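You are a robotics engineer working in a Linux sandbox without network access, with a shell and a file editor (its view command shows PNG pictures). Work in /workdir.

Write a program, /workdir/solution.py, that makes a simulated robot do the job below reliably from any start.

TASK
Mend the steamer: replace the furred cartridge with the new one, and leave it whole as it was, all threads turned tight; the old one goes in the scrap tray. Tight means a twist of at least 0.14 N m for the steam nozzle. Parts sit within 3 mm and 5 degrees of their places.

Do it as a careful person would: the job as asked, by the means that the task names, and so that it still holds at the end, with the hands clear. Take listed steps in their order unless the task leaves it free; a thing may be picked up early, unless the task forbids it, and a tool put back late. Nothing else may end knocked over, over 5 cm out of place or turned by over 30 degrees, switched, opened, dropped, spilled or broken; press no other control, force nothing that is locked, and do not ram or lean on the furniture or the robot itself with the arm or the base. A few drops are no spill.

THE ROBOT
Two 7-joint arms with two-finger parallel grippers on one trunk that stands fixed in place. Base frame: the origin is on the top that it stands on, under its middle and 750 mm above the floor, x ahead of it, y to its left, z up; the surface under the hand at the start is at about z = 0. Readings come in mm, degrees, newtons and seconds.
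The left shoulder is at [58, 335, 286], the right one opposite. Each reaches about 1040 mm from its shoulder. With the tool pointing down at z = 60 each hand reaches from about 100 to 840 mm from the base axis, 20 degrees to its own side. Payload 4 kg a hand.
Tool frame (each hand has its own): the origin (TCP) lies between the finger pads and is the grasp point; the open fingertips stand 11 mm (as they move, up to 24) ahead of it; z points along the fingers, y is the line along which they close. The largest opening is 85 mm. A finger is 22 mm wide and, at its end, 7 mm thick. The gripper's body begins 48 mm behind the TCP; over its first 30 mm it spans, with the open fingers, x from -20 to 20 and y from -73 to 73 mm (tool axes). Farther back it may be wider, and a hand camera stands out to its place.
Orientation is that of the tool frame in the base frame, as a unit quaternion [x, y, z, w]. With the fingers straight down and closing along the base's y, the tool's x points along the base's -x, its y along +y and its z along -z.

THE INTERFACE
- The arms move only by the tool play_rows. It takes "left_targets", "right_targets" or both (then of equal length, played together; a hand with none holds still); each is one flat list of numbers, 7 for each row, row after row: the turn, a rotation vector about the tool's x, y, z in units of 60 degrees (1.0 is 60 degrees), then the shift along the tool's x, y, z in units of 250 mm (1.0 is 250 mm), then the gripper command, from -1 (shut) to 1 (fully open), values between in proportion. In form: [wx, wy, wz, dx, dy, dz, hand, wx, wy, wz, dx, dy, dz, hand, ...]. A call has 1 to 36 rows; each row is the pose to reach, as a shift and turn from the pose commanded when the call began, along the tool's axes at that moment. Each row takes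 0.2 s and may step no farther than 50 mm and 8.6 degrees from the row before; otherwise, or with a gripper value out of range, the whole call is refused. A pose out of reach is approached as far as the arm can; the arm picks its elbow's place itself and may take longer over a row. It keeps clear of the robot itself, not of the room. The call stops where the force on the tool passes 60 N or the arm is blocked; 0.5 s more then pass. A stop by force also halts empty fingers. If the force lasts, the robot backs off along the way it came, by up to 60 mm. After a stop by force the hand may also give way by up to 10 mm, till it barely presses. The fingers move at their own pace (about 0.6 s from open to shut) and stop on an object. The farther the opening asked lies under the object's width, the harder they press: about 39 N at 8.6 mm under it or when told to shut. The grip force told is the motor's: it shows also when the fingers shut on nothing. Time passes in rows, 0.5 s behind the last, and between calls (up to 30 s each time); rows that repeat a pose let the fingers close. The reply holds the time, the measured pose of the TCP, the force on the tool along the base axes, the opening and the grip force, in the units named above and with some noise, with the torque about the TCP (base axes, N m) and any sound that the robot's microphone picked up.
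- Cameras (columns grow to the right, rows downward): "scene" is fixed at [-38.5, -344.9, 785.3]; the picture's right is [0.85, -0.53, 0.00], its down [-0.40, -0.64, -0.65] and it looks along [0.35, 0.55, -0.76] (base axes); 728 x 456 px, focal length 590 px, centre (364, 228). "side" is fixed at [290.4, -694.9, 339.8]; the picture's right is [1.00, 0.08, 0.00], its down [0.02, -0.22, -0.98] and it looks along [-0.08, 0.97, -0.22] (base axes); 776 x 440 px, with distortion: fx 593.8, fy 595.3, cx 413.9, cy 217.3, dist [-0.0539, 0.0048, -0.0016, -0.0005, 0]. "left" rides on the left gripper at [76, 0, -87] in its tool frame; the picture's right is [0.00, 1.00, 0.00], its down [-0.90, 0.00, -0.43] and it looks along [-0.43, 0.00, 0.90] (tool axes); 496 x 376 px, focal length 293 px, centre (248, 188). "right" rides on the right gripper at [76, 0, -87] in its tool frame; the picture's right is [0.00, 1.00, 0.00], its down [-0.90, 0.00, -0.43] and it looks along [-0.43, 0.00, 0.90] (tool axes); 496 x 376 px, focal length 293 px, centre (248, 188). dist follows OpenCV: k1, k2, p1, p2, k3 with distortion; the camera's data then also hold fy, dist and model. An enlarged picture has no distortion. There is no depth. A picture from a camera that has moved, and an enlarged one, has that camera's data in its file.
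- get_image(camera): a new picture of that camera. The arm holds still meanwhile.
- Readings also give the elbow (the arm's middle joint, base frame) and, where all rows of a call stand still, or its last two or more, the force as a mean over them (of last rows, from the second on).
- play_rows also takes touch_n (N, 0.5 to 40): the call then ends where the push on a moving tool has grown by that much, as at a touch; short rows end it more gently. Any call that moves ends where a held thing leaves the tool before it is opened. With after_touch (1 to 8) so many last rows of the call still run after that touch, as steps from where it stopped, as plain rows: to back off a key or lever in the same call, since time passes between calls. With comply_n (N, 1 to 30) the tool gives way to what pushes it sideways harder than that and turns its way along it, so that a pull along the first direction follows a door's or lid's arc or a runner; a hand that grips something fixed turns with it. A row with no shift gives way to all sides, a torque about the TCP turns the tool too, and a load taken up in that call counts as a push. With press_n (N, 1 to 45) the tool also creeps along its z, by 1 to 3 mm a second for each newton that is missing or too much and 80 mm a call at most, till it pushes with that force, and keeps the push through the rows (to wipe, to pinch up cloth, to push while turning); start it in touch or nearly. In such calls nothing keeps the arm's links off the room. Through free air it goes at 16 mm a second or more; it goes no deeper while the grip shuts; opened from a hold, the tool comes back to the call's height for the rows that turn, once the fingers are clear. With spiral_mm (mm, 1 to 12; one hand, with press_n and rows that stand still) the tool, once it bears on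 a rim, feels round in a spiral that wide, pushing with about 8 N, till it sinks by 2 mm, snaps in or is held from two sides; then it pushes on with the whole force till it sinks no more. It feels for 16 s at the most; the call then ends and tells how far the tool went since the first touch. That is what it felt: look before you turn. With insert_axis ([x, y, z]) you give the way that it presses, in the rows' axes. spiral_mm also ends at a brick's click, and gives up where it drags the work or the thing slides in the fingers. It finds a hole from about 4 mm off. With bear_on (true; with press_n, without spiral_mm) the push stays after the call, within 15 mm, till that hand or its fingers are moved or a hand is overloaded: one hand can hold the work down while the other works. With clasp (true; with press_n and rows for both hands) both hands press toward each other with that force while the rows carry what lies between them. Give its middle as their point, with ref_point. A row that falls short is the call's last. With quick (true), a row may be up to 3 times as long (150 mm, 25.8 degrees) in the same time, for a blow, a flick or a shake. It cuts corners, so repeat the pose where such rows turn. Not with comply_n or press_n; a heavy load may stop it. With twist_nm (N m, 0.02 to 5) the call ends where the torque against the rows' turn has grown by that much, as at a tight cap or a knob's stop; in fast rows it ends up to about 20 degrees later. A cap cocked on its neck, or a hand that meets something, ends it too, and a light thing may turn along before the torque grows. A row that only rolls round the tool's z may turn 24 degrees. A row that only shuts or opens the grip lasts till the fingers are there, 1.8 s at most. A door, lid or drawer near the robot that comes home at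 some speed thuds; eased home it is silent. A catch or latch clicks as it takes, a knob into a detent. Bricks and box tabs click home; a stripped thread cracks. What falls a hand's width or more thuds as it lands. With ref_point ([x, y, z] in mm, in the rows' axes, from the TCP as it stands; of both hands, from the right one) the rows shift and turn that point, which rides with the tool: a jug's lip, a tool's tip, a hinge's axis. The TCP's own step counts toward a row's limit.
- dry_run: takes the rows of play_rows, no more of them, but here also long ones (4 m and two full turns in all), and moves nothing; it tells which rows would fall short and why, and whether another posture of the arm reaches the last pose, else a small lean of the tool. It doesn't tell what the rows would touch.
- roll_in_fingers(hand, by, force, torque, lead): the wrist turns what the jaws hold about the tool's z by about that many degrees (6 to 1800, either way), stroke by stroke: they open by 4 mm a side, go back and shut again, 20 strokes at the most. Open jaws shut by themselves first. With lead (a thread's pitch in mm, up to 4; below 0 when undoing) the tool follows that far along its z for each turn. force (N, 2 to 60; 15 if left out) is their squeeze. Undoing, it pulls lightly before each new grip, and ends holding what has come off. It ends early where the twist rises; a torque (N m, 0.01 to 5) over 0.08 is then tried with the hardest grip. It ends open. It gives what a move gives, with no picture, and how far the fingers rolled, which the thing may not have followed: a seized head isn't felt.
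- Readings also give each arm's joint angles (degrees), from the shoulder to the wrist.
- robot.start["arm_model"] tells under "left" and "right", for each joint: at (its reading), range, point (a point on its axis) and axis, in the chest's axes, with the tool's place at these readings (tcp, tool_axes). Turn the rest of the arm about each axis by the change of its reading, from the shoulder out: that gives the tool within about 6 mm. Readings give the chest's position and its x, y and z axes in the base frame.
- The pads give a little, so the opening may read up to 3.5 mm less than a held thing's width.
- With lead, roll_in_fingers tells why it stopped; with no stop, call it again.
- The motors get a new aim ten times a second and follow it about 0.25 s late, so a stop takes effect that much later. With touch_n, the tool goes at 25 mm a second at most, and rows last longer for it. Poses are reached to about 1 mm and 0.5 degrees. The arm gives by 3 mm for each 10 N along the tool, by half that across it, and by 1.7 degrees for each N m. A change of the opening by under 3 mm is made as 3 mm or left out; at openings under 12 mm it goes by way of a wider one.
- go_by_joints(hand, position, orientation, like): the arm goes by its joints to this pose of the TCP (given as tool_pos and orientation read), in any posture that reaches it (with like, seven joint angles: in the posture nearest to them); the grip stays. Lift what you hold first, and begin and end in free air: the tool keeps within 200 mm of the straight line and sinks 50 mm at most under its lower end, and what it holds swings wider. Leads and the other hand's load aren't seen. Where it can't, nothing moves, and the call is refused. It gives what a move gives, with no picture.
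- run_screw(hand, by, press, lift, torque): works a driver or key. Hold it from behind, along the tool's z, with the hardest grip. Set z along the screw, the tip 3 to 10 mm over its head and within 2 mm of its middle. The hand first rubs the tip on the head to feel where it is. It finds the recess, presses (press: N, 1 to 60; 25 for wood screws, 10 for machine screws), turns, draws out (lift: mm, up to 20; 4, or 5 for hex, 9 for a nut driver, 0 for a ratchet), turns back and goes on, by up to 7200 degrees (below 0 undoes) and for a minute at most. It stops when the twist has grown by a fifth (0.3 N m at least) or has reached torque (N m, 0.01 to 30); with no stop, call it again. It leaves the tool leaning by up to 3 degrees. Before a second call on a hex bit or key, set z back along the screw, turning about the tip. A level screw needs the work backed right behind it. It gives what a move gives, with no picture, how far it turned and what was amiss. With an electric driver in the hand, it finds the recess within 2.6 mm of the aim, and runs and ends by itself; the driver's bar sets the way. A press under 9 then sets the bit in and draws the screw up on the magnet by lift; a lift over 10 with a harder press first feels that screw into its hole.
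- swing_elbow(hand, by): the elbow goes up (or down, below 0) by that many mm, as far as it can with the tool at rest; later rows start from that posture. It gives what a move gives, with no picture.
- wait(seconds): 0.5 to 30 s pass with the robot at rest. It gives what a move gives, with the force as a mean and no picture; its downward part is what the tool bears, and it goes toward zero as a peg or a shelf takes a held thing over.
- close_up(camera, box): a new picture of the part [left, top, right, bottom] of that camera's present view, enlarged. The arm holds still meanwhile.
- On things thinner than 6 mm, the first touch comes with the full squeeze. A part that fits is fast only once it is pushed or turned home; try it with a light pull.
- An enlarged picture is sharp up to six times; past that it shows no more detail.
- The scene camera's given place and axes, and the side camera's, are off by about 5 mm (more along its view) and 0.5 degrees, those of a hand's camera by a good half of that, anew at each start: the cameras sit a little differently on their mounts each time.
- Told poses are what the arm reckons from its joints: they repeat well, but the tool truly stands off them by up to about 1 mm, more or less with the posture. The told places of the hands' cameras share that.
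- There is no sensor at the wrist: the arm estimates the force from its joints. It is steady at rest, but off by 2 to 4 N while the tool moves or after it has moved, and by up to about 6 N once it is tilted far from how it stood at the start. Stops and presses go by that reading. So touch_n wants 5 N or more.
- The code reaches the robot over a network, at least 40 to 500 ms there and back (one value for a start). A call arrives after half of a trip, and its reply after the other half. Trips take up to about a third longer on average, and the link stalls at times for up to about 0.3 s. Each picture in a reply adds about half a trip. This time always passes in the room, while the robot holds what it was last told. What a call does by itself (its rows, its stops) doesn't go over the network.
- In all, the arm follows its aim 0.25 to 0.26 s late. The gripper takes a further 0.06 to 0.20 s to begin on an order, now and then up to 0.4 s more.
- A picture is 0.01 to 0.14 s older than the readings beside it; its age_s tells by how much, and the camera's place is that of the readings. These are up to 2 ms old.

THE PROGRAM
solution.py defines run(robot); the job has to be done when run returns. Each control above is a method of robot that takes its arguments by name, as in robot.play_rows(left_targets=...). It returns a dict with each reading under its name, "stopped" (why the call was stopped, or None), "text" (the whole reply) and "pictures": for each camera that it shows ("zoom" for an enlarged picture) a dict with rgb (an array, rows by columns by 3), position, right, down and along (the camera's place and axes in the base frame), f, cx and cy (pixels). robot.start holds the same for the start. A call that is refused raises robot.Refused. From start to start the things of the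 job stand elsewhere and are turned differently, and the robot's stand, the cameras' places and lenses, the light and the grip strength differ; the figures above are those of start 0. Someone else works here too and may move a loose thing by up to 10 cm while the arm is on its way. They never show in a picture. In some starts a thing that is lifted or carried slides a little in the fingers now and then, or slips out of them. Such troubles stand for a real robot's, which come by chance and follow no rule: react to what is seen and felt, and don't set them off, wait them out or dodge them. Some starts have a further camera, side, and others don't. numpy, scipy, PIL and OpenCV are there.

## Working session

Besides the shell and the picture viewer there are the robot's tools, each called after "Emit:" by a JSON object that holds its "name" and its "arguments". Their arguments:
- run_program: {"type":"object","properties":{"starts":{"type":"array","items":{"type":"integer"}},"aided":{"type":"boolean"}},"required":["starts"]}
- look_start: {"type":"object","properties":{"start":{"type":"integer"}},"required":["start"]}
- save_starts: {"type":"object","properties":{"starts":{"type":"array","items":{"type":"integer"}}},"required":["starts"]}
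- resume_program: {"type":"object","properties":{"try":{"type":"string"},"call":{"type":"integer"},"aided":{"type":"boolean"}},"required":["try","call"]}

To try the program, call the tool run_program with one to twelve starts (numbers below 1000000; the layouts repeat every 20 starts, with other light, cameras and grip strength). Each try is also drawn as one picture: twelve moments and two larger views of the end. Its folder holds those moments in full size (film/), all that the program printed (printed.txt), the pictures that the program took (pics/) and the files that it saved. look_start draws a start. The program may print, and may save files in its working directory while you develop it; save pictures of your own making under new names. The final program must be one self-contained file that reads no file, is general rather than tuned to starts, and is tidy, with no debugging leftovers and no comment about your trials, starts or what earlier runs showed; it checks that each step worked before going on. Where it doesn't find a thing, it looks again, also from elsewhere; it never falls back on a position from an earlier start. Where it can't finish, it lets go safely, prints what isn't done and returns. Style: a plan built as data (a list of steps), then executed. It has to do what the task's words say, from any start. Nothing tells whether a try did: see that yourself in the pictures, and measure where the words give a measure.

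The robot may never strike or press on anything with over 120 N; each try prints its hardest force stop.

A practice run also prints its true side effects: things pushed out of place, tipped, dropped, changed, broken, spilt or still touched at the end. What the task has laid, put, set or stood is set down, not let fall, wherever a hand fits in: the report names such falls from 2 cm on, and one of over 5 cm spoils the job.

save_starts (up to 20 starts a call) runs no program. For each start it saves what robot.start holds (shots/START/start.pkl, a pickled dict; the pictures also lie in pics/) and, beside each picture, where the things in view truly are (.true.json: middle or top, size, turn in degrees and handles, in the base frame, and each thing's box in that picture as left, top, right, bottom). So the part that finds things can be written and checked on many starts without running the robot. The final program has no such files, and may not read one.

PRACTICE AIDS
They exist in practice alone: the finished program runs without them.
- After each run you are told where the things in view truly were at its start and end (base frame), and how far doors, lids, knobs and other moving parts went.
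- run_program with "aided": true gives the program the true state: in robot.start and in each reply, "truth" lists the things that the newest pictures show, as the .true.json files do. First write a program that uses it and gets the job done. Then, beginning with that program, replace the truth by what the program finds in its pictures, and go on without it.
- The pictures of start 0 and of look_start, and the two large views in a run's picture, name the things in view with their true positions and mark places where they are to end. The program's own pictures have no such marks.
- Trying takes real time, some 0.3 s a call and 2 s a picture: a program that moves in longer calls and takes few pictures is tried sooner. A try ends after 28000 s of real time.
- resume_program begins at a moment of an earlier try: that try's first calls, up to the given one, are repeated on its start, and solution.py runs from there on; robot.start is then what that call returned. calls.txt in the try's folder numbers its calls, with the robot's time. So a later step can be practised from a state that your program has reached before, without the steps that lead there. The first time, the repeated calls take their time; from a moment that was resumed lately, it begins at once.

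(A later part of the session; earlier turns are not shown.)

Emit:
{"name": "run_program", "arguments": {"starts": [22,28,34], "aided": true}}

```text
start 22: the program ran to its end; ended at 167 s after 131 calls; force stops 0; side effects: none; picture: runs/012_start22/film.png
truly, at the start (base frame, mm): cap steamer middle [261.0, -8.0, 36.0], turned -38.0 degrees; new cartridge middle [243.0, 222.0, 43.0], turned -104.0 degrees; steam dome middle [261.0, -8.0, 105.0], turned -38.0 degrees; scrap tray top [360.0, 241.0, 4.0], turned -88.0 degrees; cap steamer leaflet middle [562.0, 100.0, 133.0], turned -87.0 degrees; box lid middle [263.0, 508.0, 100.0], turned -88.0 degrees; scrap tray middle [360.0, 241.0, 15.0], turned -88.0 degrees; baseball cap middle [294.0, 505.0, 74.0], its own corners [[165.0, 584.0, 38.0], [165.0, 441.0, 27.0], [373.0, 430.0, 60.0], [370.0, 566.0, 82.0]], 71% lying open; storage box middle [263.0, 508.0, 50.0], turned -88.0 degrees; baseball cap middle [272.0, 514.0, 49.0], its own corners [[123.0, 580.0, 15.0], [133.0, 430.0, 13.0], [343.0, 438.0, 15.0], [400.0, 607.0, 62.0]], 68% lying open; cartridge board middle [243.0, 222.0, 12.0], turned -104.0 degrees
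truly, at the end (base frame, mm): cap steamer middle [260.0, -7.0, 36.0], turned -38.0 degrees; new cartridge middle [243.0, 222.0, 43.0], turned -104.0 degrees; steam dome middle [331.0, -213.0, 53.0], turned -38.0 degrees; furred cartridge middle [361.0, 242.0, 39.0], turned -36.0 degrees; scrap tray top [360.0, 241.0, 4.0], turned -88.0 degrees; cartridge board middle [243.0, 222.0, 12.0], turned -104.0 degrees; scrap tray middle [360.0, 241.0, 15.0], turned -88.0 degrees; box lid middle [263.0, 508.0, 100.0], turned -88.0 degrees; baseball cap middle [294.0, 505.0, 74.0], its own corners [[165.0, 584.0, 38.0], [165.0, 441.0, 27.0], [373.0, 430.0, 60.0], [370.0, 566.0, 82.0]], 71% lying open; storage box middle [263.0, 508.0, 50.0], turned -88.0 degrees; baseball cap middle [272.0, 514.0, 49.0], its own corners [[123.0, 580.0, 15.0], [133.0, 430.0, 13.0], [343.0, 438.0, 15.0], [400.0, 607.0, 62.0]], 68% lying open; cap steamer leaflet middle [562.0, 100.0, 133.0], turned -87.0 degrees
truly, parts that move: lint roller roll turns from 0 (shut) to 360 (open) degrees: 0 at the start, 0 to 0 on the way, 0 at the end
right p=[357.9, 241.4, 163.6] rv=[-0.23  0.34  0.23] F=[-1.7, -0.9, -0.8] T=[0.23, -0.22, 0.13] w=34.0 g=44.1 q=[43.3, 68.2, -73.5, 46.7, 62.9, 93.8, 92.5] stop=None ["right joints allow a turn about the tool's z of: [280.0, -80.0]"]
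# 116 pic right
HELD furred cartridge [  1.1   0.6 -32.6] 0 34.0
#117  t=148.3 right p=[360.8, 241.4, 91.1] rv=[ 0.34 -0.34  0.23] F=[-0.4, -1.6, 1.1] T=[0.18, -0.11, 0.04] w=34.0 g=43.8 q=[41.1, 73.0, -72.0, 53.6, 66.0, 86.1, 89.0] stop=None ["right joints allow a turn about the tool's z of: [310.0, -90.0]"]
#118  t=151.6 right p=[361.2, 241.6, 73.4] rv=[ 0.23 -0.23  0.23] F=[-2.8, -2.4, 0.2] T=[0.31, -0.23, 0.1] w=34.0 g=44.0 q=[41.0, 74.1, -70.9, 54.2, 66.1, 84.3, 88.8] stop=stopped in row 13 (right hand): the force on the tool changed by as much as was asked; the commanded pose now lies on the row's line, as far along as the tool got ["right joints allow a turn about the tool's z of: [310.0, -90.0]", "stopped in row 13 (right hand): the force on the tool changed by as much as was asked; the commanded pose now lies on the row's line, as far along as the tool got"]
#119  t=152.8 right p=[361.2, 241.6, 73.3] rv=[ 0.23 -0.23  0.23] F=[-2.3, -2.2, 0.0] T=[0.32, -0.26, 0.1] w=57.0 g=0.0 q=[41.0, 74.1, -70.9, 54.3, 66.1, 84.3, 88.8] stop=None ["right joints allow a turn about the tool's z of: [310.0, -90.0]"]
#120  t=154.1 right p=[361.6, 240.8, 163.3] rv=[ 0.34 -0.23  0.23] F=[-0.6, -0.2, 0.5] T=[-0.07, -0.14, 0.01] w=56.2 g=0.2 q=[42.8, 68.0, -73.3, 47.4, 63.0, 93.0, 92.5] stop=None ["right joints allow a turn about the tool's z of: [280.0, -80.0]"]
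# 121 pic right
#122  t=156.8 right p=[258.6, -6.8, 170.3] rv=[ 0.11 -0.11 -0.34] F=[0.2, -2.9, 0.0] T=[0.47, 0.06, 0.08] w=57.0 g=0.1 q=[9.6, 52.1, -87.4, 109.4, 54.3, 76.2, 66.0] stop=None ["right joints allow a turn about the tool's z of: [340.0, -130.0]"]
# 123 pic right
# 124 zoom right
# 125 pic right
# 126 zoom right
#127  t=163.0 right p=[243.2, 222.3, 169.4] rv=[  -0.54   -0.18 -179.88] F=[-2.0, -0.7, 0.3] T=[0.12, -0.34, 0.1] w=57.0 g=0.1 q=[55.4, 48.1, -34.4, 66.5, 25.8, 72.9, -88.0] stop=None ["right joints allow a turn about the tool's z of: [130.0, -280.0]"]
# 128 pic right
# 129 zoom right
#130  t=166.4 right p=[242.9, 222.4, 170.2] rv=[  0.25  -0.25 -90.08] F=[0.1, -1.6, -2.2] T=[0.19, -0.01, 0.11] w=57.0 g=0.1 q=[48.4, 54.0, -54.4, 66.6, 42.4, 78.6, -8.2] stop=None ["right joints allow a turn about the tool's z of: [220.0, -190.0]"]
# 131 pic right
# 132 zoom right

start 28: the program ran to its end; ended at 173 s after 131 calls; force stops 0; side effects: none; picture: runs/012_start28/film.png
truly, at the start (base frame, mm): cap steamer middle [248.0, -69.0, 36.0], turned -127.0 degrees; new cartridge middle [299.0, 211.0, 33.0], turned -58.0 degrees; steam dome middle [248.0, -69.0, 105.0], turned -127.0 degrees; cap steamer leaflet middle [542.0, 85.0, 133.0], turned -91.0 degrees; scrap tray middle [370.0, 256.0, 15.0], turned -85.0 degrees; box lid middle [263.0, 508.0, 100.0], turned -88.0 degrees; cartridge board middle [225.0, 198.0, 12.0], turned -92.0 degrees; baseball cap middle [294.0, 505.0, 74.0], its own corners [[165.0, 584.0, 38.0], [165.0, 441.0, 27.0], [373.0, 430.0, 60.0], [370.0, 566.0, 82.0]], 71% lying open; storage box middle [263.0, 508.0, 50.0], turned -88.0 degrees; baseball cap middle [272.0, 514.0, 49.0], its own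 corners [[123.0, 580.0, 15.0], [133.0, 430.0, 13.0], [343.0, 438.0, 15.0], [400.0, 607.0, 62.0]], 68% lying open
truly, at the end (base frame, mm): cap steamer middle [248.0, -69.0, 36.0], turned -127.0 degrees; new cartridge middle [299.0, 211.0, 33.0], turned -59.0 degrees; steam nozzle middle [387.0, -48.0, 26.0], turned 172.0 degrees; steam dome middle [330.0, -273.0, 53.0], turned -127.0 degrees; furred cartridge middle [370.0, 255.0, 39.0], turned -127.0 degrees; cartridge board middle [225.0, 198.0, 12.0], turned -92.0 degrees; scrap tray middle [370.0, 256.0, 15.0], turned -85.0 degrees; cap steamer leaflet middle [542.0, 85.0, 133.0], turned -91.0 degrees; box lid middle [263.0, 508.0, 100.0], turned -88.0 degrees; baseball cap middle [294.0, 505.0, 74.0], its own corners [[165.0, 584.0, 38.0], [165.0, 441.0, 27.0], [373.0, 430.0, 60.0], [370.0, 566.0, 82.0]], 71% lying open; storage box middle [263.0, 508.0, 50.0], turned -88.0 degrees; baseball cap middle [272.0, 514.0, 49.0], its own corners [[123.0, 580.0, 15.0], [133.0, 430.0, 13.0], [343.0, 438.0, 15.0], [400.0, 607.0, 62.0]], 68% lying open
6 right p=[369.6, 256.3, 163.9] rv=[0.   0.11 0.  ] F=[-0.3, 1.0, -1.4] T=[-0.12, -0.19, 0.01] w=33.9 g=29.7 q=[46.3, 68.5, -69.3, 39.7, 60.6, 94.1, 96.9] stop=None ["right joints allow a turn about the tool's z of: [280.0, -80.0]"]
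# 116 pic right
HELD furred cartridge [  0.4  -0.3 -35.9] 0 33.9
#117  t=153.9 right p=[369.6, 255.7, 90.2] rv=[ 0.23  0.11 -0.11] F=[-0.1, -0.5, 0.1] T=[0.01, -0.05, 0.16] w=33.9 g=30.0 q=[43.8, 73.2, -68.4, 47.0, 63.0, 86.4, 93.1] stop=None ["right joints allow a turn about the tool's z of: [300.0, -80.0]"]
#118  t=157.0 right p=[370.3, 255.6, 74.5] rv=[ 0.11  0.11 -0.11] F=[1.1, 0.1, 1.6] T=[-0.24, 0.17, 0.14] w=33.9 g=30.0 q=[43.7, 74.2, -67.5, 47.7, 63.1, 84.8, 92.9] stop=stopped in row 12 (right hand): the force on the tool changed by as much as was asked; the commanded pose now lies on the row's line, as far along as the tool got ["right joints allow a turn about the tool's z of: [300.0, -80.0]", "stopped in row 12 (right hand): the force on the tool changed by as much as was asked; the commanded pose now lies on the row's line, as far along as the tool got"]
#119  t=158.2 right p=[370.2, 255.6, 74.5] rv=[ 0.11  0.23 -0.11] F=[1.0, 0.8, 1.3] T=[-0.27, 0.14, 0.14] w=55.6 g=0.0 q=[43.7, 74.2, -67.6, 47.7, 63.1, 84.8, 92.9] stop=None ["right joints allow a turn about the tool's z of: [300.0, -80.0]"]
#120  t=159.6 right p=[369.3, 255.4, 164.6] rv=[ 0.23  0.23 -0.11] F=[-1.6, 2.0, 0.2] T=[-0.32, -0.17, 0.11] w=56.0 g=0.0 q=[46.1, 67.9, -67.8, 40.3, 59.0, 93.3, 97.0] stop=None ["right joints allow a turn about the tool's z of: [280.0, -80.0]"]
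# 121 pic right
#122  t=162.8 right p=[248.7, -69.9, 170.8] rv=[-0.11 -0.11 -0.11] F=[0.1, -0.4, 1.1] T=[0.03, 0.11, 0.22] w=56.0 g=0.0 q=[-0.7, 46.2, -89.9, 119.1, 50.2, 70.4, 68.8] stop=None ["right joints allow a turn about the tool's z of: [300.0, -130.0]"]
# 123 pic right
# 124 zoom right
# 125 pic right
# 126 zoom right
#127  t=169.2 right p=[298.8, 212.4, 169.7] rv=[   0.18   -0.54 -179.66] F=[0.2, -1.1, -0.1] T=[-0.01, -0.05, -0.01] w=56.0 g=0.2 q=[52.8, 48.5, -29.8, 63.6, 23.0, 73.6, -80.2] stop=None ["right joints allow a turn about the tool's z of: [130.0, -280.0]"]
# 128 pic right
# 129 zoom right
#130  t=172.8 right p=[298.2, 210.9, 169.3] rv=[  0.25   0.13 -90.16] F=[-1.3, 0.9, -0.1] T=[-0.1, -0.06, 0.11] w=55.6 g=0.1 q=[45.1, 53.4, -49.7, 64.4, 38.8, 77.7, 0.1] stop=None ["right joints allow a turn about the tool's z of: [220.0, -190.0]"]
# 131 pic right
# 132 zoom right

start 34: the program ran to its end; ended at 197 s after 131 calls; force stops 0; side effects: none; picture: runs/012_start34/film.png
truly, at the start (base frame, mm): cap steamer middle [234.0, -9.0, 36.0], turned -103.0 degrees; new cartridge middle [188.0, 118.0, 17.0], turned -33.0 degrees; steam dome middle [234.0, -9.0, 105.0], turned -103.0 degrees; scrap tray top [356.0, 256.0, 4.0], turned -106.0 degrees; cap steamer leaflet middle [556.0, 34.0, 133.0], turned -84.0 degrees; scrap tray middle [356.0, 256.0, 15.0], turned -106.0 degrees; box lid middle [263.0, 508.0, 100.0], turned -88.0 degrees; spray bottle trigger middle [587.0, -451.0, 225.0], turned to -0.0 degrees (shut 0.0, open 20.0); baseball cap middle [294.0, 505.0, 74.0], its own corners [[165.0, 584.0, 38.0], [165.0, 441.0, 27.0], [373.0, 430.0, 60.0], [370.0, 566.0, 82.0]], 71% lying open; storage box middle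 [263.0, 508.0, 50.0], turned -88.0 degrees; cartridge board middle [213.0, 212.0, 12.0], turned -117.0 degrees; baseball cap middle [272.0, 514.0, 49.0], its own corners [[123.0, 580.0, 15.0], [133.0, 430.0, 13.0], [343.0, 438.0, 15.0], [400.0, 607.0, 62.0]], 68% lying open
truly, at the end (base frame, mm): cap steamer middle [235.0, -12.0, 36.0], turned -103.0 degrees; new cartridge middle [188.0, 118.0, 17.0], turned -33.0 degrees; steam nozzle middle [375.0, 8.0, 26.0], turned -161.0 degrees; steam dome middle [329.0, -215.0, 53.0], turned -103.0 degrees; furred cartridge middle [357.0, 255.0, 39.0], turned -103.0 degrees; scrap tray top [356.0, 256.0, 4.0], turned -106.0 degrees; cartridge board middle [213.0, 212.0, 12.0], turned -117.0 degrees; scrap tray middle [356.0, 256.0, 15.0], turned -106.0 degrees; box lid middle [263.0, 508.0, 100.0], turned -88.0 degrees; baseball cap middle [294.0, 505.0, 74.0], its own corners [[165.0, 584.0, 38.0], [165.0, 441.0, 27.0], [373.0, 430.0, 60.0], [370.0, 566.0, 82.0]], 71% lying open; storage box middle [263.0, 508.0, 50.0], turned -88.0 degrees; baseball cap middle [272.0, 514.0, 49.0], its own corners [[123.0, 580.0, 15.0], [133.0, 430.0, 13.0], [343.0, 438.0, 15.0], [400.0, 607.0, 62.0]], 68% lying open; cap steamer leaflet middle [556.0, 34.0, 133.0], turned -84.0 degrees
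truly, parts that move: spray bottle trigger turns from 0 (shut) to 20 (open) degrees: -0 at the start, -0 to -0 on the way, -0 at the end; lint roller roll turns from 0 (shut) to 360 (open) degrees: 0 at the start, 0 to 0 on the way, 0 at the end
right p=[354.5, 256.9, 163.4] rv=[-0.23  0.11  0.34] F=[0.4, -0.7, -0.7] T=[-0.08, 0.08, 0.0] w=33.6 g=28.3 q=[46.6, 67.8, -68.7, 42.1, 59.6, 93.3, 95.0] stop=None ["right joints allow a turn about the tool's z of: [280.0, -80.0]"]
# 116 pic right
HELD furred cartridge [  1.5  -0.9 -35.4] 0 33.6
#117  t=174.9 right p=[356.4, 255.5, 90.4] rv=[ 0.    0.   -0.23] F=[0.4, -0.1, 0.1] T=[-0.09, -0.03, 0.02] w=33.6 g=28.6 q=[44.2, 72.5, -67.8, 49.0, 62.3, 85.7, 91.1] stop=None ["right joints allow a turn about the tool's z of: [300.0, -80.0]"]
#118  t=178.2 right p=[356.4, 255.8, 74.0] rv=[-0.11  0.11 -0.11] F=[0.5, -0.3, 1.0] T=[-0.2, 0.04, 0.11] w=33.6 g=28.2 q=[44.1, 73.5, -66.8, 49.7, 62.3, 84.1, 90.9] stop=stopped in row 13 (right hand): the force on the tool changed by as much as was asked; the commanded pose now lies on the row's line, as far along as the tool got ["right joints allow a turn about the tool's z of: [300.0, -80.0]", "stopped in row 13 (right hand): the force on the tool changed by as much as was asked; the commanded pose now lies on the row's line, as far along as the tool got"]
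#119  t=179.6 right p=[356.4, 255.8, 73.9] rv=[-0.11  0.11 -0.11] F=[0.7, 0.0, 0.5] T=[-0.16, 0.02, 0.11] w=55.6 g=0.1 q=[44.2, 73.5, -66.8, 49.7, 62.3, 84.2, 90.9] stop=None ["right joints allow a turn about the tool's z of: [300.0, -80.0]"]
#120  t=181.1 right p=[356.3, 254.7, 164.6] rv=[ 0.    0.11 -0.23] F=[0.4, 0.6, 0.0] T=[-0.33, -0.04, -0.09] w=55.6 g=0.1 q=[46.2, 67.1, -67.3, 42.8, 58.2, 92.5, 94.7] stop=None ["right joints allow a turn about the tool's z of: [280.0, -80.0]"]
# 121 pic right
#122  t=184.4 right p=[235.3, -12.7, 168.8] rv=[ 0.23 -0.11 -0.11] F=[-0.7, 0.0, 0.7] T=[-0.16, -0.18, 0.13] w=55.6 g=0.1 q=[10.7, 47.0, -84.2, 112.6, 50.6, 70.5, 65.9] stop=None ["right joints allow a turn about the tool's z of: [290.0, -130.0]"]
# 123 pic right
# 124 zoom right
# 125 pic right
# 126 zoom right
#127  t=191.7 right p=[187.6, 118.9, 170.5] rv=[  0.72   0.   180.  ] F=[-0.2, -0.1, 0.1] T=[-0.1, -0.09, 0.03] w=55.6 g=0.1 q=[53.4, 33.1, -31.6, 93.4, 19.1, 59.0, -90.7] stop=None ["right joints allow a turn about the tool's z of: [140.0, -310.0]"]
# 128 pic right
# 129 zoom right
#130  t=195.7 right p=[188.5, 117.9, 169.2] rv=[  0.13  -0.13 -89.68] F=[-1.0, -0.3, -0.4] T=[-0.18, -0.07, 0.09] w=55.6 g=0.0 q=[41.3, 40.9, -54.9, 93.3, 36.4, 65.3, -15.3] stop=None ["right joints allow a turn about the tool's z of: [230.0, -220.0]"]
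# 131 pic right
# 132 zoom right
```

```bash
cd /workdir; ls runs/012_start22; for s in 22 28 34; do echo == $s; grep -h "HELD\|PULL\|TORQUE\|T cap\|reach\|blocked" runs/012_start$s/printed.txt | cut -c1-220; grep -o "heard[^]]*" runs/012_start$s/printed.txt; done; python3 - <<'EOF'
import pickle,cv2,numpy as np
ims=[]
for s,tags in ((22,['over1','over2','knob_a_z','dome_held']),(28,['over1','over2_z','noz_z','noz_held_z']),(34,['over1','over2','new_z','base_z'])):
    D=pickle.load(open(f'runs/012_start{s}/data.pkl','rb'))
    for t in tags:
        im=[d for d in D if d[0]==t][0][1]['rgb'][:,:,::-1]
        ims.append(cv2.resize(im,(400,303),interpolation=cv2.INTER_AREA))
cv2.imwrite('/tmp/a.png',np.vstack([np.hstack(ims[k:k+4]) for k in (0,4,8)]))
EOF
```

```text
calls.txt
data.pkl
film
film.png
pics
printed.txt
solution.py
== 22
#3  t=4.1 right p=[343.6, 14.4, 424.0] rv=[ 0.   22.49 -0.12] F=[0.1, -2.2, 0.1] T=[0.25, 0.01, -0.23] w=85.1 g=0.1 q=[30.9, 33.6, -23.4, 45.3, -5.6, 117.3, 125.7] stop=None ['right hand out of reach, approached as far a
#5  t=5.6 right p=[342.5, 116.9, 380.0] rv=[ 0.81 23.54 -0.23] F=[0.5, -0.6, 1.8] T=[0.14, 0.0, -0.05] w=85.1 g=0.1 q=[41.3, 46.4, -24.4, 30.0, -3.7, 117.5, 118.0] stop=None ['right hand out of reach, approached as far a
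HELD steam dome [  0.8   0.1 -56.8] 0 26.3
PULL dome [(0.2, 0.4), (1.1, 2.8), (3.0, 2.7), (3.6, 2.6), (4.4, 2.5), (5.7, 2.9), (6.5, 3.0), (7.9, 2.2)]
HELD steam dome [  0.1   0.6 -56.4] 0 26.3
HELD steam dome [  1.1   0.7 -56.3] 0 26.3
PULL base [(0.0, 6.3), (0.0, 12.7), (0.0, 19.3), (0.2, 25.2), (1.9, 25.3), (4.2, 25.1), (6.1, 24.7), (8.0, 25.3), (17.6, 26.2), (19.6, 24.5)]
   T cap steamer [260.0, -8.0, 55.0] [190.0, 190.0, 72.0] -37.0 0 [19.0, 92.0]
TORQUE [-0.1, -0.22, -0.26, -0.21, -0.15, -0.09, -0.23]
HELD steam nozzle [-1.2  0.  -6.3] 2 54.4
   T cap steamer [260.0, -7.0, 36.0] [190.0, 190.0, 72.0] -38.0 0 [0.0, 72.0]
HELD steam nozzle [-0.7  0.6 -6. ] 1 54.4
PULL old [(0.0, 5.2), (0.1, 11.3), (1.8, 13.1), (3.8, 14.4), (5.6, 16.3), (7.6, 15.0), (9.7, 15.6), (11.4, 16.0), (13.8, 16.0), (15.5, 15.2)]
HELD furred cartridge [  0.3   0.3 -34.5] 0 34.0
   T cap steamer [260.0, -7.0, 36.0] [190.0, 190.0, 72.0] -38.0 0 [0.0, 72.0]
HELD furred cartridge [  1.1   0.6 -32.6] 0 34.0
heard: pop'
== 28
#3  t=5.0 right p=[341.6, 4.2, 431.8] rv=[ 0.12 22.26 -0.12] F=[0.3, 1.3, -0.3] T=[-0.16, -0.12, 0.0] w=85.0 g=0.1 q=[25.1, 34.1, -36.4, 45.8, 0.6, 117.5, 121.5] stop=None ['right hand out of reach, approached as far as 
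#5  t=6.8 right p=[340.9, 121.5, 378.0] rv=[ 0.81 23.54 -0.35] F=[0.5, 0.0, -0.3] T=[0.0, -0.14, 0.03] w=85.0 g=0.0 q=[39.2, 48.5, -37.3, 29.0, 5.6, 117.6, 113.8] stop=None ['right hand out of reach, approached as far as
HELD steam dome [  0.    0.1 -57.4] 0 26.2
PULL dome [(0.3, 0.1), (1.6, 0.3), (2.3, 1.2), (3.4, 0.9), (4.7, 3.0), (5.5, 1.6), (6.3, 1.8), (7.8, 2.4)]
HELD steam dome [ -0.9   0.4 -57.1] 1 26.2
HELD steam dome [ -1.   -0.2 -57.4] 1 26.2
PULL base [(0.1, 6.0), (0.1, 12.6), (0.1, 19.5), (0.6, 26.1), (2.3, 27.7), (12.9, 27.7), (13.9, 27.7), (16.2, 26.9), (18.0, 26.5), (20.1, 25.5)]
   T cap steamer [249.0, -69.0, 56.0] [190.0, 190.0, 72.0] -127.0 0 [20.0, 92.0]
TORQUE [-0.08, -0.2, -0.19, -0.11, -0.21, 0.0, -0.16]
HELD steam nozzle [ 0.1  0.2 -6.1] 2 54.2
   T cap steamer [248.0, -69.0, 36.0] [190.0, 190.0, 72.0] -127.0 0 [0.0, 72.0]
HELD steam nozzle [ 0.6  0.1 -5.6] 2 54.2
PULL old [(0.1, 6.1), (0.1, 12.9), (2.9, 10.9), (2.9, 16.1), (7.2, 9.3), (7.5, 15.8), (8.9, 16.3), (12.8, 10.6), (12.9, 16.6), (15.2, 16.1)]
HELD furred cartridge [  0.6  -0.3 -35.2] 0 33.9
   T cap steamer [248.0, -69.0, 36.0] [190.0, 190.0, 72.0] -127.0 0 [0.0, 72.0]
HELD furred cartridge [  0.4  -0.3 -35.9] 0 33.9
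heard: pop'
== 34
#3  t=5.0 right p=[351.7, 2.8, 427.3] rv=[ 0.23 21.56  0.  ] F=[-0.8, -0.9, 0.2] T=[-0.01, -0.08, -0.15] w=85.3 g=0.1 q=[25.4, 34.4, -34.3, 45.3, 0.6, 117.2, 123.4] stop=None ['right hand out of reach, approached as far 
#5  t=6.7 right p=[344.9, 111.9, 378.4] rv=[ 0.35 23.65  0.  ] F=[-0.2, -0.1, 0.9] T=[-0.16, -0.02, 0.0] w=85.3 g=0.0 q=[38.4, 47.8, -35.7, 30.1, 4.4, 117.8, 115.4] stop=None ['right hand out of reach, approached as far 
HELD steam dome [  0.   -0.6 -57.5] 0 26.5
PULL dome [(0.0, 1.5), (0.0, 2.9), (0.0, 5.5), (2.7, 4.0, 'pop'), (3.4, 3.8), (4.7, 3.7), (5.3, 3.8), (6.8, 4.0)]
HELD steam dome [ -0.2  -1.  -57. ] 0 26.5
HELD steam dome [ -1.2  -0.5 -56.7] 1 26.5
PULL base [(0.0, 5.0), (0.0, 10.0), (0.0, 14.6), (0.1, 18.6), (1.5, 23.9), (4.3, 24.7), (13.2, 25.1), (15.3, 25.4), (17.2, 25.1), (19.3, 25.2)]
   T cap steamer [234.0, -11.0, 55.0] [190.0, 190.0, 72.0] -103.0 0 [19.0, 91.0]
TORQUE [-0.05, -0.32, -0.31, -0.31, -0.29, -0.25, -0.23]
HELD steam nozzle [ 0.8 -1.  -5.8] 2 54.7
   T cap steamer [235.0, -12.0, 36.0] [190.0, 190.0, 72.0] -103.0 0 [0.0, 72.0]
HELD steam nozzle [ 0.7 -1.7 -6.9] 2 54.7
PULL old [(0.0, 4.7), (0.0, 10.1), (1.3, 11.9), (2.5, 15.2), (3.7, 16.9), (5.4, 16.8), (8.0, 14.3), (9.2, 16.8), (12.7, 13.9), (13.8, 17.3)]
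HELD furred cartridge [ -0.2  -1.3 -35. ] 0 33.6
   T cap steamer [235.0, -12.0, 36.0] [190.0, 190.0, 72.0] -103.0 0 [0.0, 72.0]
HELD furred cartridge [  1.5  -0.9 -35.4] 0 33.6
```

View /tmp/a.png

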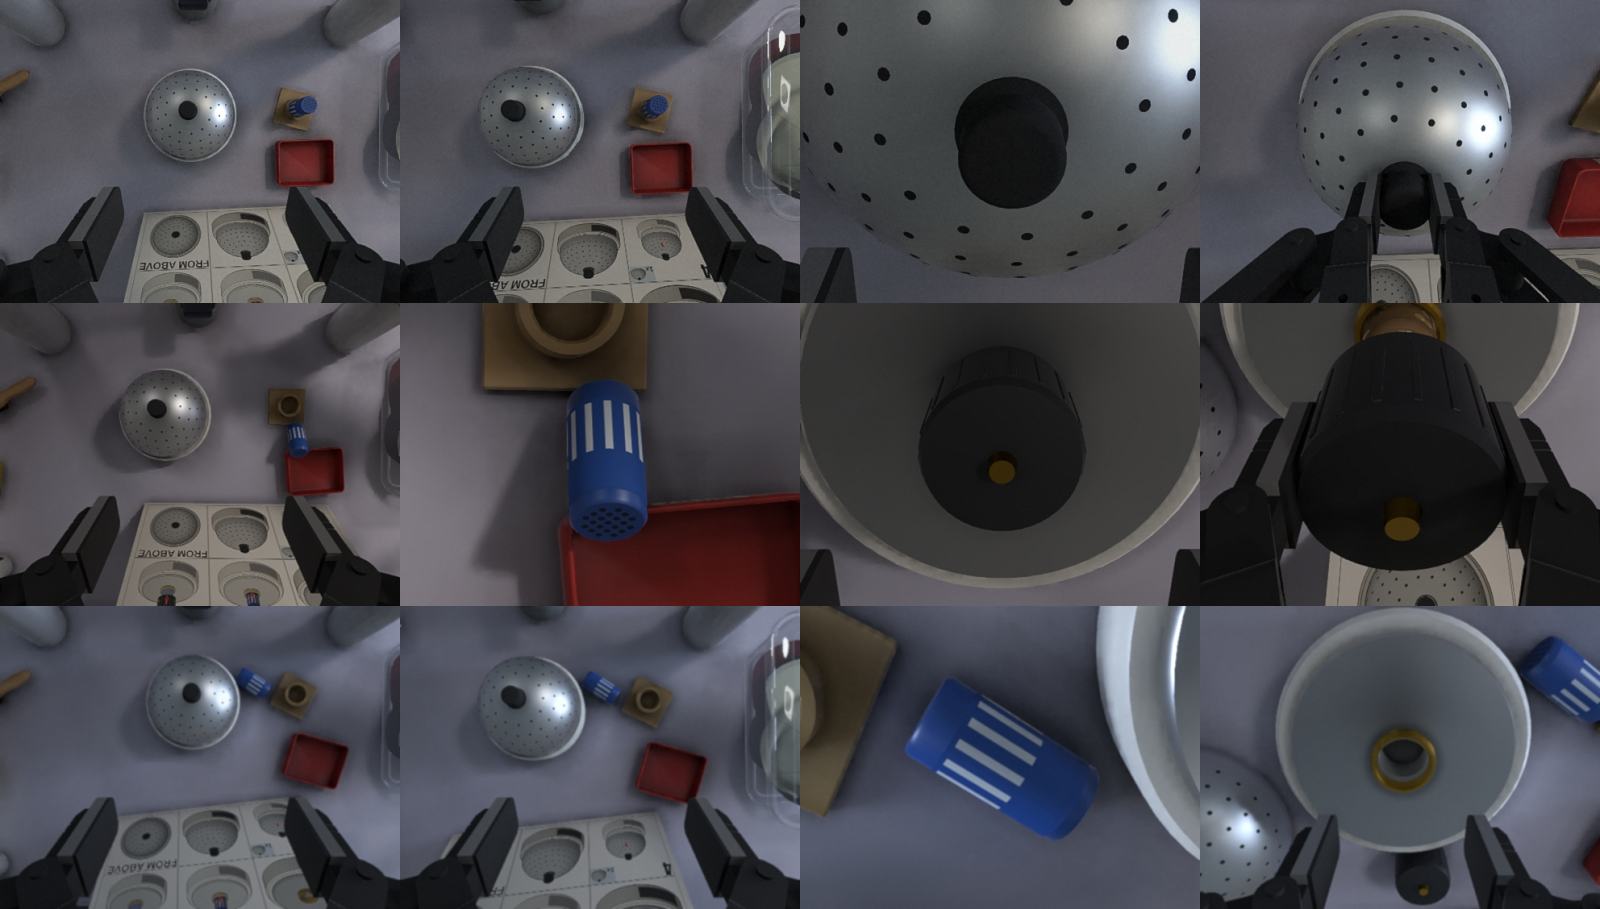

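```bash
cd /workdir
python3 - <<'EOF'
import cv2,numpy as np,json
def g(f,box,s,gam=0.55):
    im=cv2.imread(f); j=json.load(open(f[:-4]+'.json')); print(f,j['f'],j['position'])
    im=(255*(im/255.)**gam).astype(np.uint8)[box[1]:box[3],box[0]:box[2]]
    return cv2.resize(im,None,fx=s,fy=s,interpolation=cv2.INTER_CUBIC)
a=g('runs/004_start0/pics/044_zoom.png',(260,130,580,440),1.5)
b=g('runs/008_start0/pics/148_zoom.png',(260,130,580,440),1.5)
c=g('runs/002_start3/pics/005_zoom.png',(0,230,160,385),3)
cv2.imwrite('/tmp/a.png',np.hstack([a,b,c]))
EOF
```

```text
runs/004_start0/pics/044_zoom.png 2867.8 [290.4, -694.9, 339.8]
runs/008_start0/pics/148_zoom.png 3573.4 [290.4, -694.9, 339.8]
runs/002_start3/pics/005_zoom.png 2040.4 [-281.2, -361.1, 570.1]
```

View /tmp/a.png

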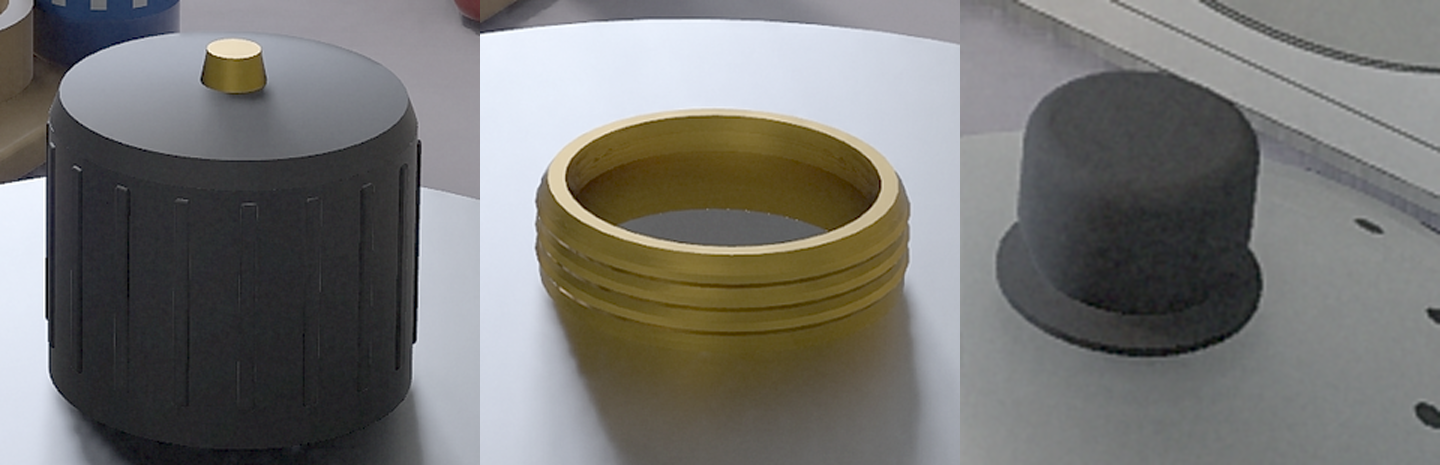

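```bash
cd /workdir/dev; cat > p1_geometry.py <<'EOF'
import cv2
import numpy as np
from scipy import ndimage
from scipy.optimize import least_squares
from scipy.spatial.transform import Rotation

# Lengths are in mm, angles in degrees, forces in N and torques in N m.

UP = np.array([0.0, 0.0, 1.0])

# Heights over the table with the steamer whole.
BASE_RADIUS, RIM_Z, PLATE_Z, NECK_Z = 95.0, 52.0, 60.0, 72.0
DOME_SEAT_Z, NOZZLE_SEAT_Z, CARTRIDGE_SEAT_Z = 52.0, 60.0, 27.0
DOME_RADIUS, DOME_HEIGHT = 85.5, 106.0
NOZZLE_RADIUS, NOZZLE_HEIGHT = 27.5, 51.0
CARTRIDGE_RADIUS, CARTRIDGE_LENGTH = 17.0, 70.0
TRAY_SIZE, TRAY_RIM_Z, TRAY_FLOOR_Z = (120.0, 100.0), 30.0, 4.0
THREAD_PITCH = 3.0


def unit(v):
    return np.asarray(v, float) / np.linalg.norm(v)


def turn(vector):
    """The rotation matrix of a rotation vector in degrees."""
    return Rotation.from_rotvec(np.asarray(vector, float), degrees=True).as_matrix()


def turn_between(axes, other):
    """The rotation vector, in the first axes, that leads to the other axes."""
    return Rotation.from_matrix(axes.T @ other).as_rotvec(degrees=True)


def angle_between(a, b):
    return float(np.degrees(np.arccos(np.clip(unit(a) @ unit(b), -1, 1))))


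def pointing_down(yaw, pitch=0.0):
    """Tool axes with the fingers down; at yaw 0 the camera is on the robot's side."""
    return turn([0, 0, yaw]) @ turn([0, pitch, 0]) @ np.diag([-1.0, 1.0, -1.0])


def axes_round(axis):
    """Right-handed axes whose third one is the given direction."""
    side = unit(np.cross([0, 1, 0] if abs(axis[1]) < 0.9 else [1, 0, 0], axis))
    return np.column_stack([side, np.cross(axis, side), axis])


def at_height(point, z):
    return np.array([point[0], point[1], z], float)


def apart(a, b):
    """The distance of two points as seen from above."""
    return float(np.hypot(a[0] - b[0], a[1] - b[1]))


class Pose:
    """Where a round part is: the middle of its foot and the way its top points."""

    def __init__(self, foot, axis=UP):
        self.foot, self.axis = np.array(foot, float), unit(axis)

    def at(self, height):
        return self.foot + height * self.axis

    def moved(self, position, axes):
        return Pose(position + axes @ self.foot, axes @ self.axis)

    def seen_from(self, position, axes):
        return Pose(axes.T @ (self.foot - position), axes.T @ self.axis)

    def flipped(self, length):
        return Pose(self.at(length), -self.axis)

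    @property
    def tilt(self):
        return angle_between(self.axis, UP)


EOF
cat > p2_vision.py <<'EOF'
# ---------------------------------------------------------------- pictures

class View:
    """A picture, its camera, and the colour measures that tell the parts apart."""

    def __init__(self, picture, mount=np.zeros(6)):
        self.rgb = cv2.GaussianBlur(picture["rgb"].astype(np.float32), (0, 0), 0.9)
        self.told_position = np.array(picture["position"], float)
        told = np.column_stack([picture["right"], picture["down"], picture["along"]])
        self.told_axes = Rotation.from_matrix(told).as_matrix()
        self.focal = float(picture["f"])
        self.centre = np.array([picture["cx"], picture["cy"]], float) - 0.5
        self.size = np.array(self.rgb.shape[1::-1])
        self.measures = {}
        self.correct(mount)

    def correct(self, mount):
        """Applies the shift and turn by which the camera sits off its told place."""
        self.position = self.told_position + self.told_axes @ mount[:3]
        self.axes = self.told_axes @ turn(mount[3:])

    def depth(self, points):
        return (np.asarray(points) - self.position) @ self.axes[:, 2]

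    def project(self, points):
        local = (np.asarray(points) - self.position) @ self.axes
        return self.centre + self.focal * local[..., :2] / np.maximum(local[..., 2:], 1.0)

    def ray(self, pixels):
        flat = (np.asarray(pixels, float) - self.centre) / self.focal
        return np.concatenate([flat, np.ones_like(flat[..., :1])], -1) @ self.axes.T

    def on_level(self, pixels, z):
        ray = self.ray(pixels)
        return self.position + ray * (z - self.position[2]) / np.minimum(ray[..., 2:], -1e-3)

    def scale(self, point):
        """Pixels to the mm at a point."""
        return self.focal / max(float(self.depth(point)), 1.0)

    def shows(self, points, margin=2):
        pixels = self.project(points)
        inside = ((pixels >= margin) & (pixels < self.size - 1 - margin)).all(-1)
        return inside & (self.depth(points) > 1)

    def measure(self, name):
        if name not in self.measures:
            red, green, blue = np.moveaxis(self.rgb, -1, 0)
            total = red + green + blue + 24
            self.measures[name] = {
                "dark": lambda: -0.5 * np.log(total),
                "blue": lambda: (blue - red) / total,
                "brass": lambda: (0.5 * (red + green) - blue) / total,
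                "brown": lambda: (red - blue) / total,
                "red": lambda: (red - np.maximum(green, blue)) / total,
            }[name]()
        return self.measures[name]

    def sample(self, name, pixels):
        where = [pixels[..., 1], pixels[..., 0]]
        return ndimage.map_coordinates(self.measure(name), where, order=1, mode="nearest")


class Shape:
    """A convex round body, as (radius, height) rings, and the measure it stands out in."""

    def __init__(self, measure, contrast, rings):
        self.measure, self.contrast, self.rings = measure, contrast, np.array(rings, float)
        angles = np.linspace(0, 2 * np.pi, 72, endpoint=False)
        self.points = np.vstack([
            np.column_stack([r * np.cos(angles), r * np.sin(angles), np.full(72, h)])
            for r, h in self.rings])
        self.middle = 0.5 * (self.rings[0, 1] + self.rings[-1, 1])

    def hull(self, view, pose):
        points = pose.foot + self.points @ axes_round(pose.axis).T
        pixels = view.project(points)
        order = cv2.convexHull(pixels.astype(np.float32), returnPoints=False).ravel()
        return points[order], pixels[order]

    def outline(self, view, pose, count=90):
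        """Points spread along the silhouette, with its outward normals in the picture."""
        points, pixels = self.hull(view, pose)
        sides = np.roll(pixels, -1, 0) - pixels
        lengths = np.linalg.norm(sides, axis=1) + 1e-9
        ends = np.cumsum(lengths)
        along = (np.arange(count) + 0.5) / count * ends[-1]
        side = np.searchsorted(ends, along)
        share = (1 - (ends[side] - along) / lengths[side])[:, None]
        spread = points[side] * (1 - share) + np.roll(points, -1, 0)[side] * share
        normals = sides[side][:, ::-1] * [1, -1] / lengths[side, None]
        outward = np.sign(((pixels[side] - pixels.mean(0)) * normals).sum(1))
        return spread, normals * outward[:, None]

    def mask(self, view, pose, shrink=1):
        picture = np.zeros(view.size[::-1] // shrink, np.uint8)
        corners = np.clip(self.hull(view, pose)[1] / shrink, -3000, 3000)
        cv2.fillConvexPoly(picture, np.round(corners * 8).astype(np.int32), 1, shift=3)
        return picture > 0


KNOB = Shape("dark", 0.12, [(15.7, 84.5), (15.7, 85.3), (13.9, 103), (13.1, 105.1), (11, 106)])
NOZZLE = Shape("dark", 0.08, [(25.8, 0), (27.2, 1.6), (27.2, 39.8), (25.7, 43.2), (5, 45.6)])
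NOZZLE_TIP = Shape("brass", 0.04, [(5, 45.6), (4, 51)])
NECK = Shape("brass", 0.04, [(22.7, 63), (22.7, 70), (21.6, 72)])
CARTRIDGE_RINGS = [(15.5, 0), (17, 1.5), (17, 68.5), (15.5, 70)]
NEW_CARTRIDGE = Shape("blue", 0.05, CARTRIDGE_RINGS)
OLD_CARTRIDGE = Shape("brown", 0.04, CARTRIDGE_RINGS)


def edges_near(view, shape, pose, reach):
    """The silhouette's points, their normals, and the edge found within reach of each."""
    points, normals = shape.outline(view, pose)
    shown = view.shows(points, 4) & ~view.hidden(points, shape, pose)
    points, normals = points[shown], normals[shown]
    span = max(3, int(reach * view.scale(pose.at(shape.middle))))
    steps = np.arange(-span - 2, span + 3)
    pixels = view.project(points)
    lines = pixels[:, None] + steps[:, None] * normals[:, None]
    values = view.sample(shape.measure, lines)
    drop = values[:, :-4] + values[:, 1:-3] - values[:, 3:-1] - values[:, 4:]
    drop = 0.5 * drop * (1 - 0.3 * (steps[2:-2] / span) ** 2)
    best = np.clip(drop.argmax(1), 1, 2 * span - 1)
    rows = np.arange(len(best))
    before, peak, after = drop[rows, best - 1], drop[rows, best], drop[rows, best + 1]
    shift = best - span + 0.5 * (after - before) / np.maximum(2 * peak - before - after, 1e-6)
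    found = (peak > 0.5 * shape.contrast) & (peak >= before) & (peak >= after)
    edges = pixels + shift[:, None] * normals
    return points[found], normals[found], edges[found], len(points)


def fit(views, shapes, pose, leeway, reaches=(5, 2.5, 1.2, 1.0)):
    """Moves a pose till the shapes' silhouettes lie on the edges in the views.

    leeway has a row for each way that the pose may move: a shift and a turn of the size
    that may be expected. Returns the pose and the share of the silhouette that is borne out.
    """
    start, pivot, amounts = pose, shapes[0].middle, np.zeros(len(leeway))

    def posed(values):
        change = values @ leeway
        axis = turn(change[3:]) @ start.axis
        return Pose(start.at(pivot) + change[:3] - pivot * axis, axis)

    def misses(values):
        trial, parts = posed(values), []
        swing = np.cross(pose.axis, trial.axis)
        for view, (points, normals, edges, _) in found:
            arms = points - pose.at(pivot)
            shifted = trial.at(pivot) + arms + np.cross(swing, arms)
            off = ((view.project(shifted) - edges) * normals).sum(1)
            parts.append(off / view.scale(pose.at(pivot)))
        return np.concatenate(parts)

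    for reach in reaches:
        found = [(view, edges_near(view, shape, pose, reach))
                 for view in views for shape in shapes]
        if sum(len(edges[0]) for _, edges in found) < 15:
            return pose, 0.0
        soft = 0.2 * reach

        def cost(values):
            off = misses(values)
            return np.concatenate([np.sign(off) * soft * np.sqrt(np.log1p((off / soft) ** 2)),
                                   0.3 * values])

        amounts = least_squares(cost, amounts, max_nfev=25).x
        off = misses(amounts)
        pose = posed(amounts)
    slack = max(0.7, 1.0 / min(view.scale(pose.at(pivot)) for view in views))
    return pose, float((np.abs(off) < slack).sum() / sum(edges[3] for _, edges in found))


ON_LEVEL = np.diag([20.0, 20.0, 0, 0, 0, 0])[:2]
UPRIGHT = np.diag([20.0, 20.0, 20.0, 0, 0, 0])[:3]
ANY_WAY = np.diag([20.0] * 6)


EOF
cat > t1.py <<'EOF'
exec(open('p1_geometry.py').read()+open('p2_vision.py').read())
View.hidden=lambda s,p,a,b: np.zeros(len(p),bool)
import pickle,time
np.set_printoptions(precision=2,suppress=True)
def draw(v,shapes,pose):
    im=(255*(v.rgb/255)**0.6).astype(np.uint8)[:,:,::-1].copy()
    for sh in shapes:
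        for p in v.project(sh.outline(v,pose,50)[0]): cv2.circle(im,tuple(np.round(p*8).astype(int)),6,(0,255,0),-1,shift=3)
    return im
ims=[]
for s in (22,28,34):
    D=pickle.load(open(f'../runs/012_start{s}/data.pkl','rb'))
    for tag,pic,tr,p,R,w in D:
        c=np.array(tr['cap steamer']['centre'])
        spec={'knob_a_z':([KNOB],52),'knob_b_z':([KNOB],52),'noz_z':([NOZZLE,NOZZLE_TIP],60),'neck_z':([NECK],0)}.get(tag)
        if not spec: continue
        v=View(pic); t=time.time()
        for sh in spec[0]:
            po,q=fit([v],[sh],Pose(at_height(c,spec[1])),ON_LEVEL)
            po3,q3=fit([v],[sh],po,UPRIGHT)
            print(s,tag,po.foot-at_height(c,spec[1]),round(q,2),po3.foot-at_height(c,spec[1]),round(q3,2),round(time.time()-t,2))
        if s!=22 and tag!='knob_b_z': ims.append(draw(v,spec[0],po)[38:338,98:398])
cv2.imwrite('/tmp/a.png',np.vstack([np.hstack(ims[k:k+3]) for k in (0,3)]))
EOF
python3 t1.py
```

```text
22 knob_b_z [ 2.72 -2.13  0.  ] 1.0 [ 2.72 -2.14 -0.01] 1.0 0.03
22 knob_a_z [-1.78  2.92  0.  ] 1.0 [-1.71  2.92 -0.17] 1.0 0.02
22 noz_z [-1.24  2.85  0.  ] 0.91 [-2.07  2.81  1.47] 0.91 0.04
22 noz_z [-0.98  2.82  0.  ] 1.0 [ 0.71  2.88 -3.62] 1.0 0.07
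22 neck_z [-1.3   2.78  0.  ] 0.56 [ 0.06  2.69 -5.08] 1.0 0.04
28 knob_b_z [-2.75  0.2   0.  ] 1.0 [-2.13  0.19  1.52] 1.0 0.03
28 knob_a_z [0.17 0.55 0.  ] 1.0 [-0.67  0.53  2.37] 1.0 0.03
28 noz_z [ 1.7 -0.   0. ] 0.71 [-0.59  0.06  3.37] 0.97 0.04
28 noz_z [1.16 0.03 0.  ] 1.0 [ 2.3   0.04 -2.39] 1.0 0.06
28 neck_z [1.51 1.22 0.  ] 1.0 [ 2.29  1.24 -2.47] 1.0 0.03
34 knob_b_z [-0.54 -1.75  0.  ] 1.0 [ 0.39 -1.72  2.77] 1.0 0.03
34 knob_a_z [0.3 1.2 0. ] 1.0 [-0.8   1.18  3.26] 1.0 0.03
34 noz_z [2.5  1.88 0.  ] 0.62 [-1.31  2.13  5.49] 1.0 0.05
34 noz_z [1.69 2.01 0.  ] 1.0 [ 2.04  2.03 -0.71] 1.0 0.07
34 neck_z [0.19 2.27 0.  ] 1.0 [ 0.48  2.26 -0.82] 1.0 0.03
```

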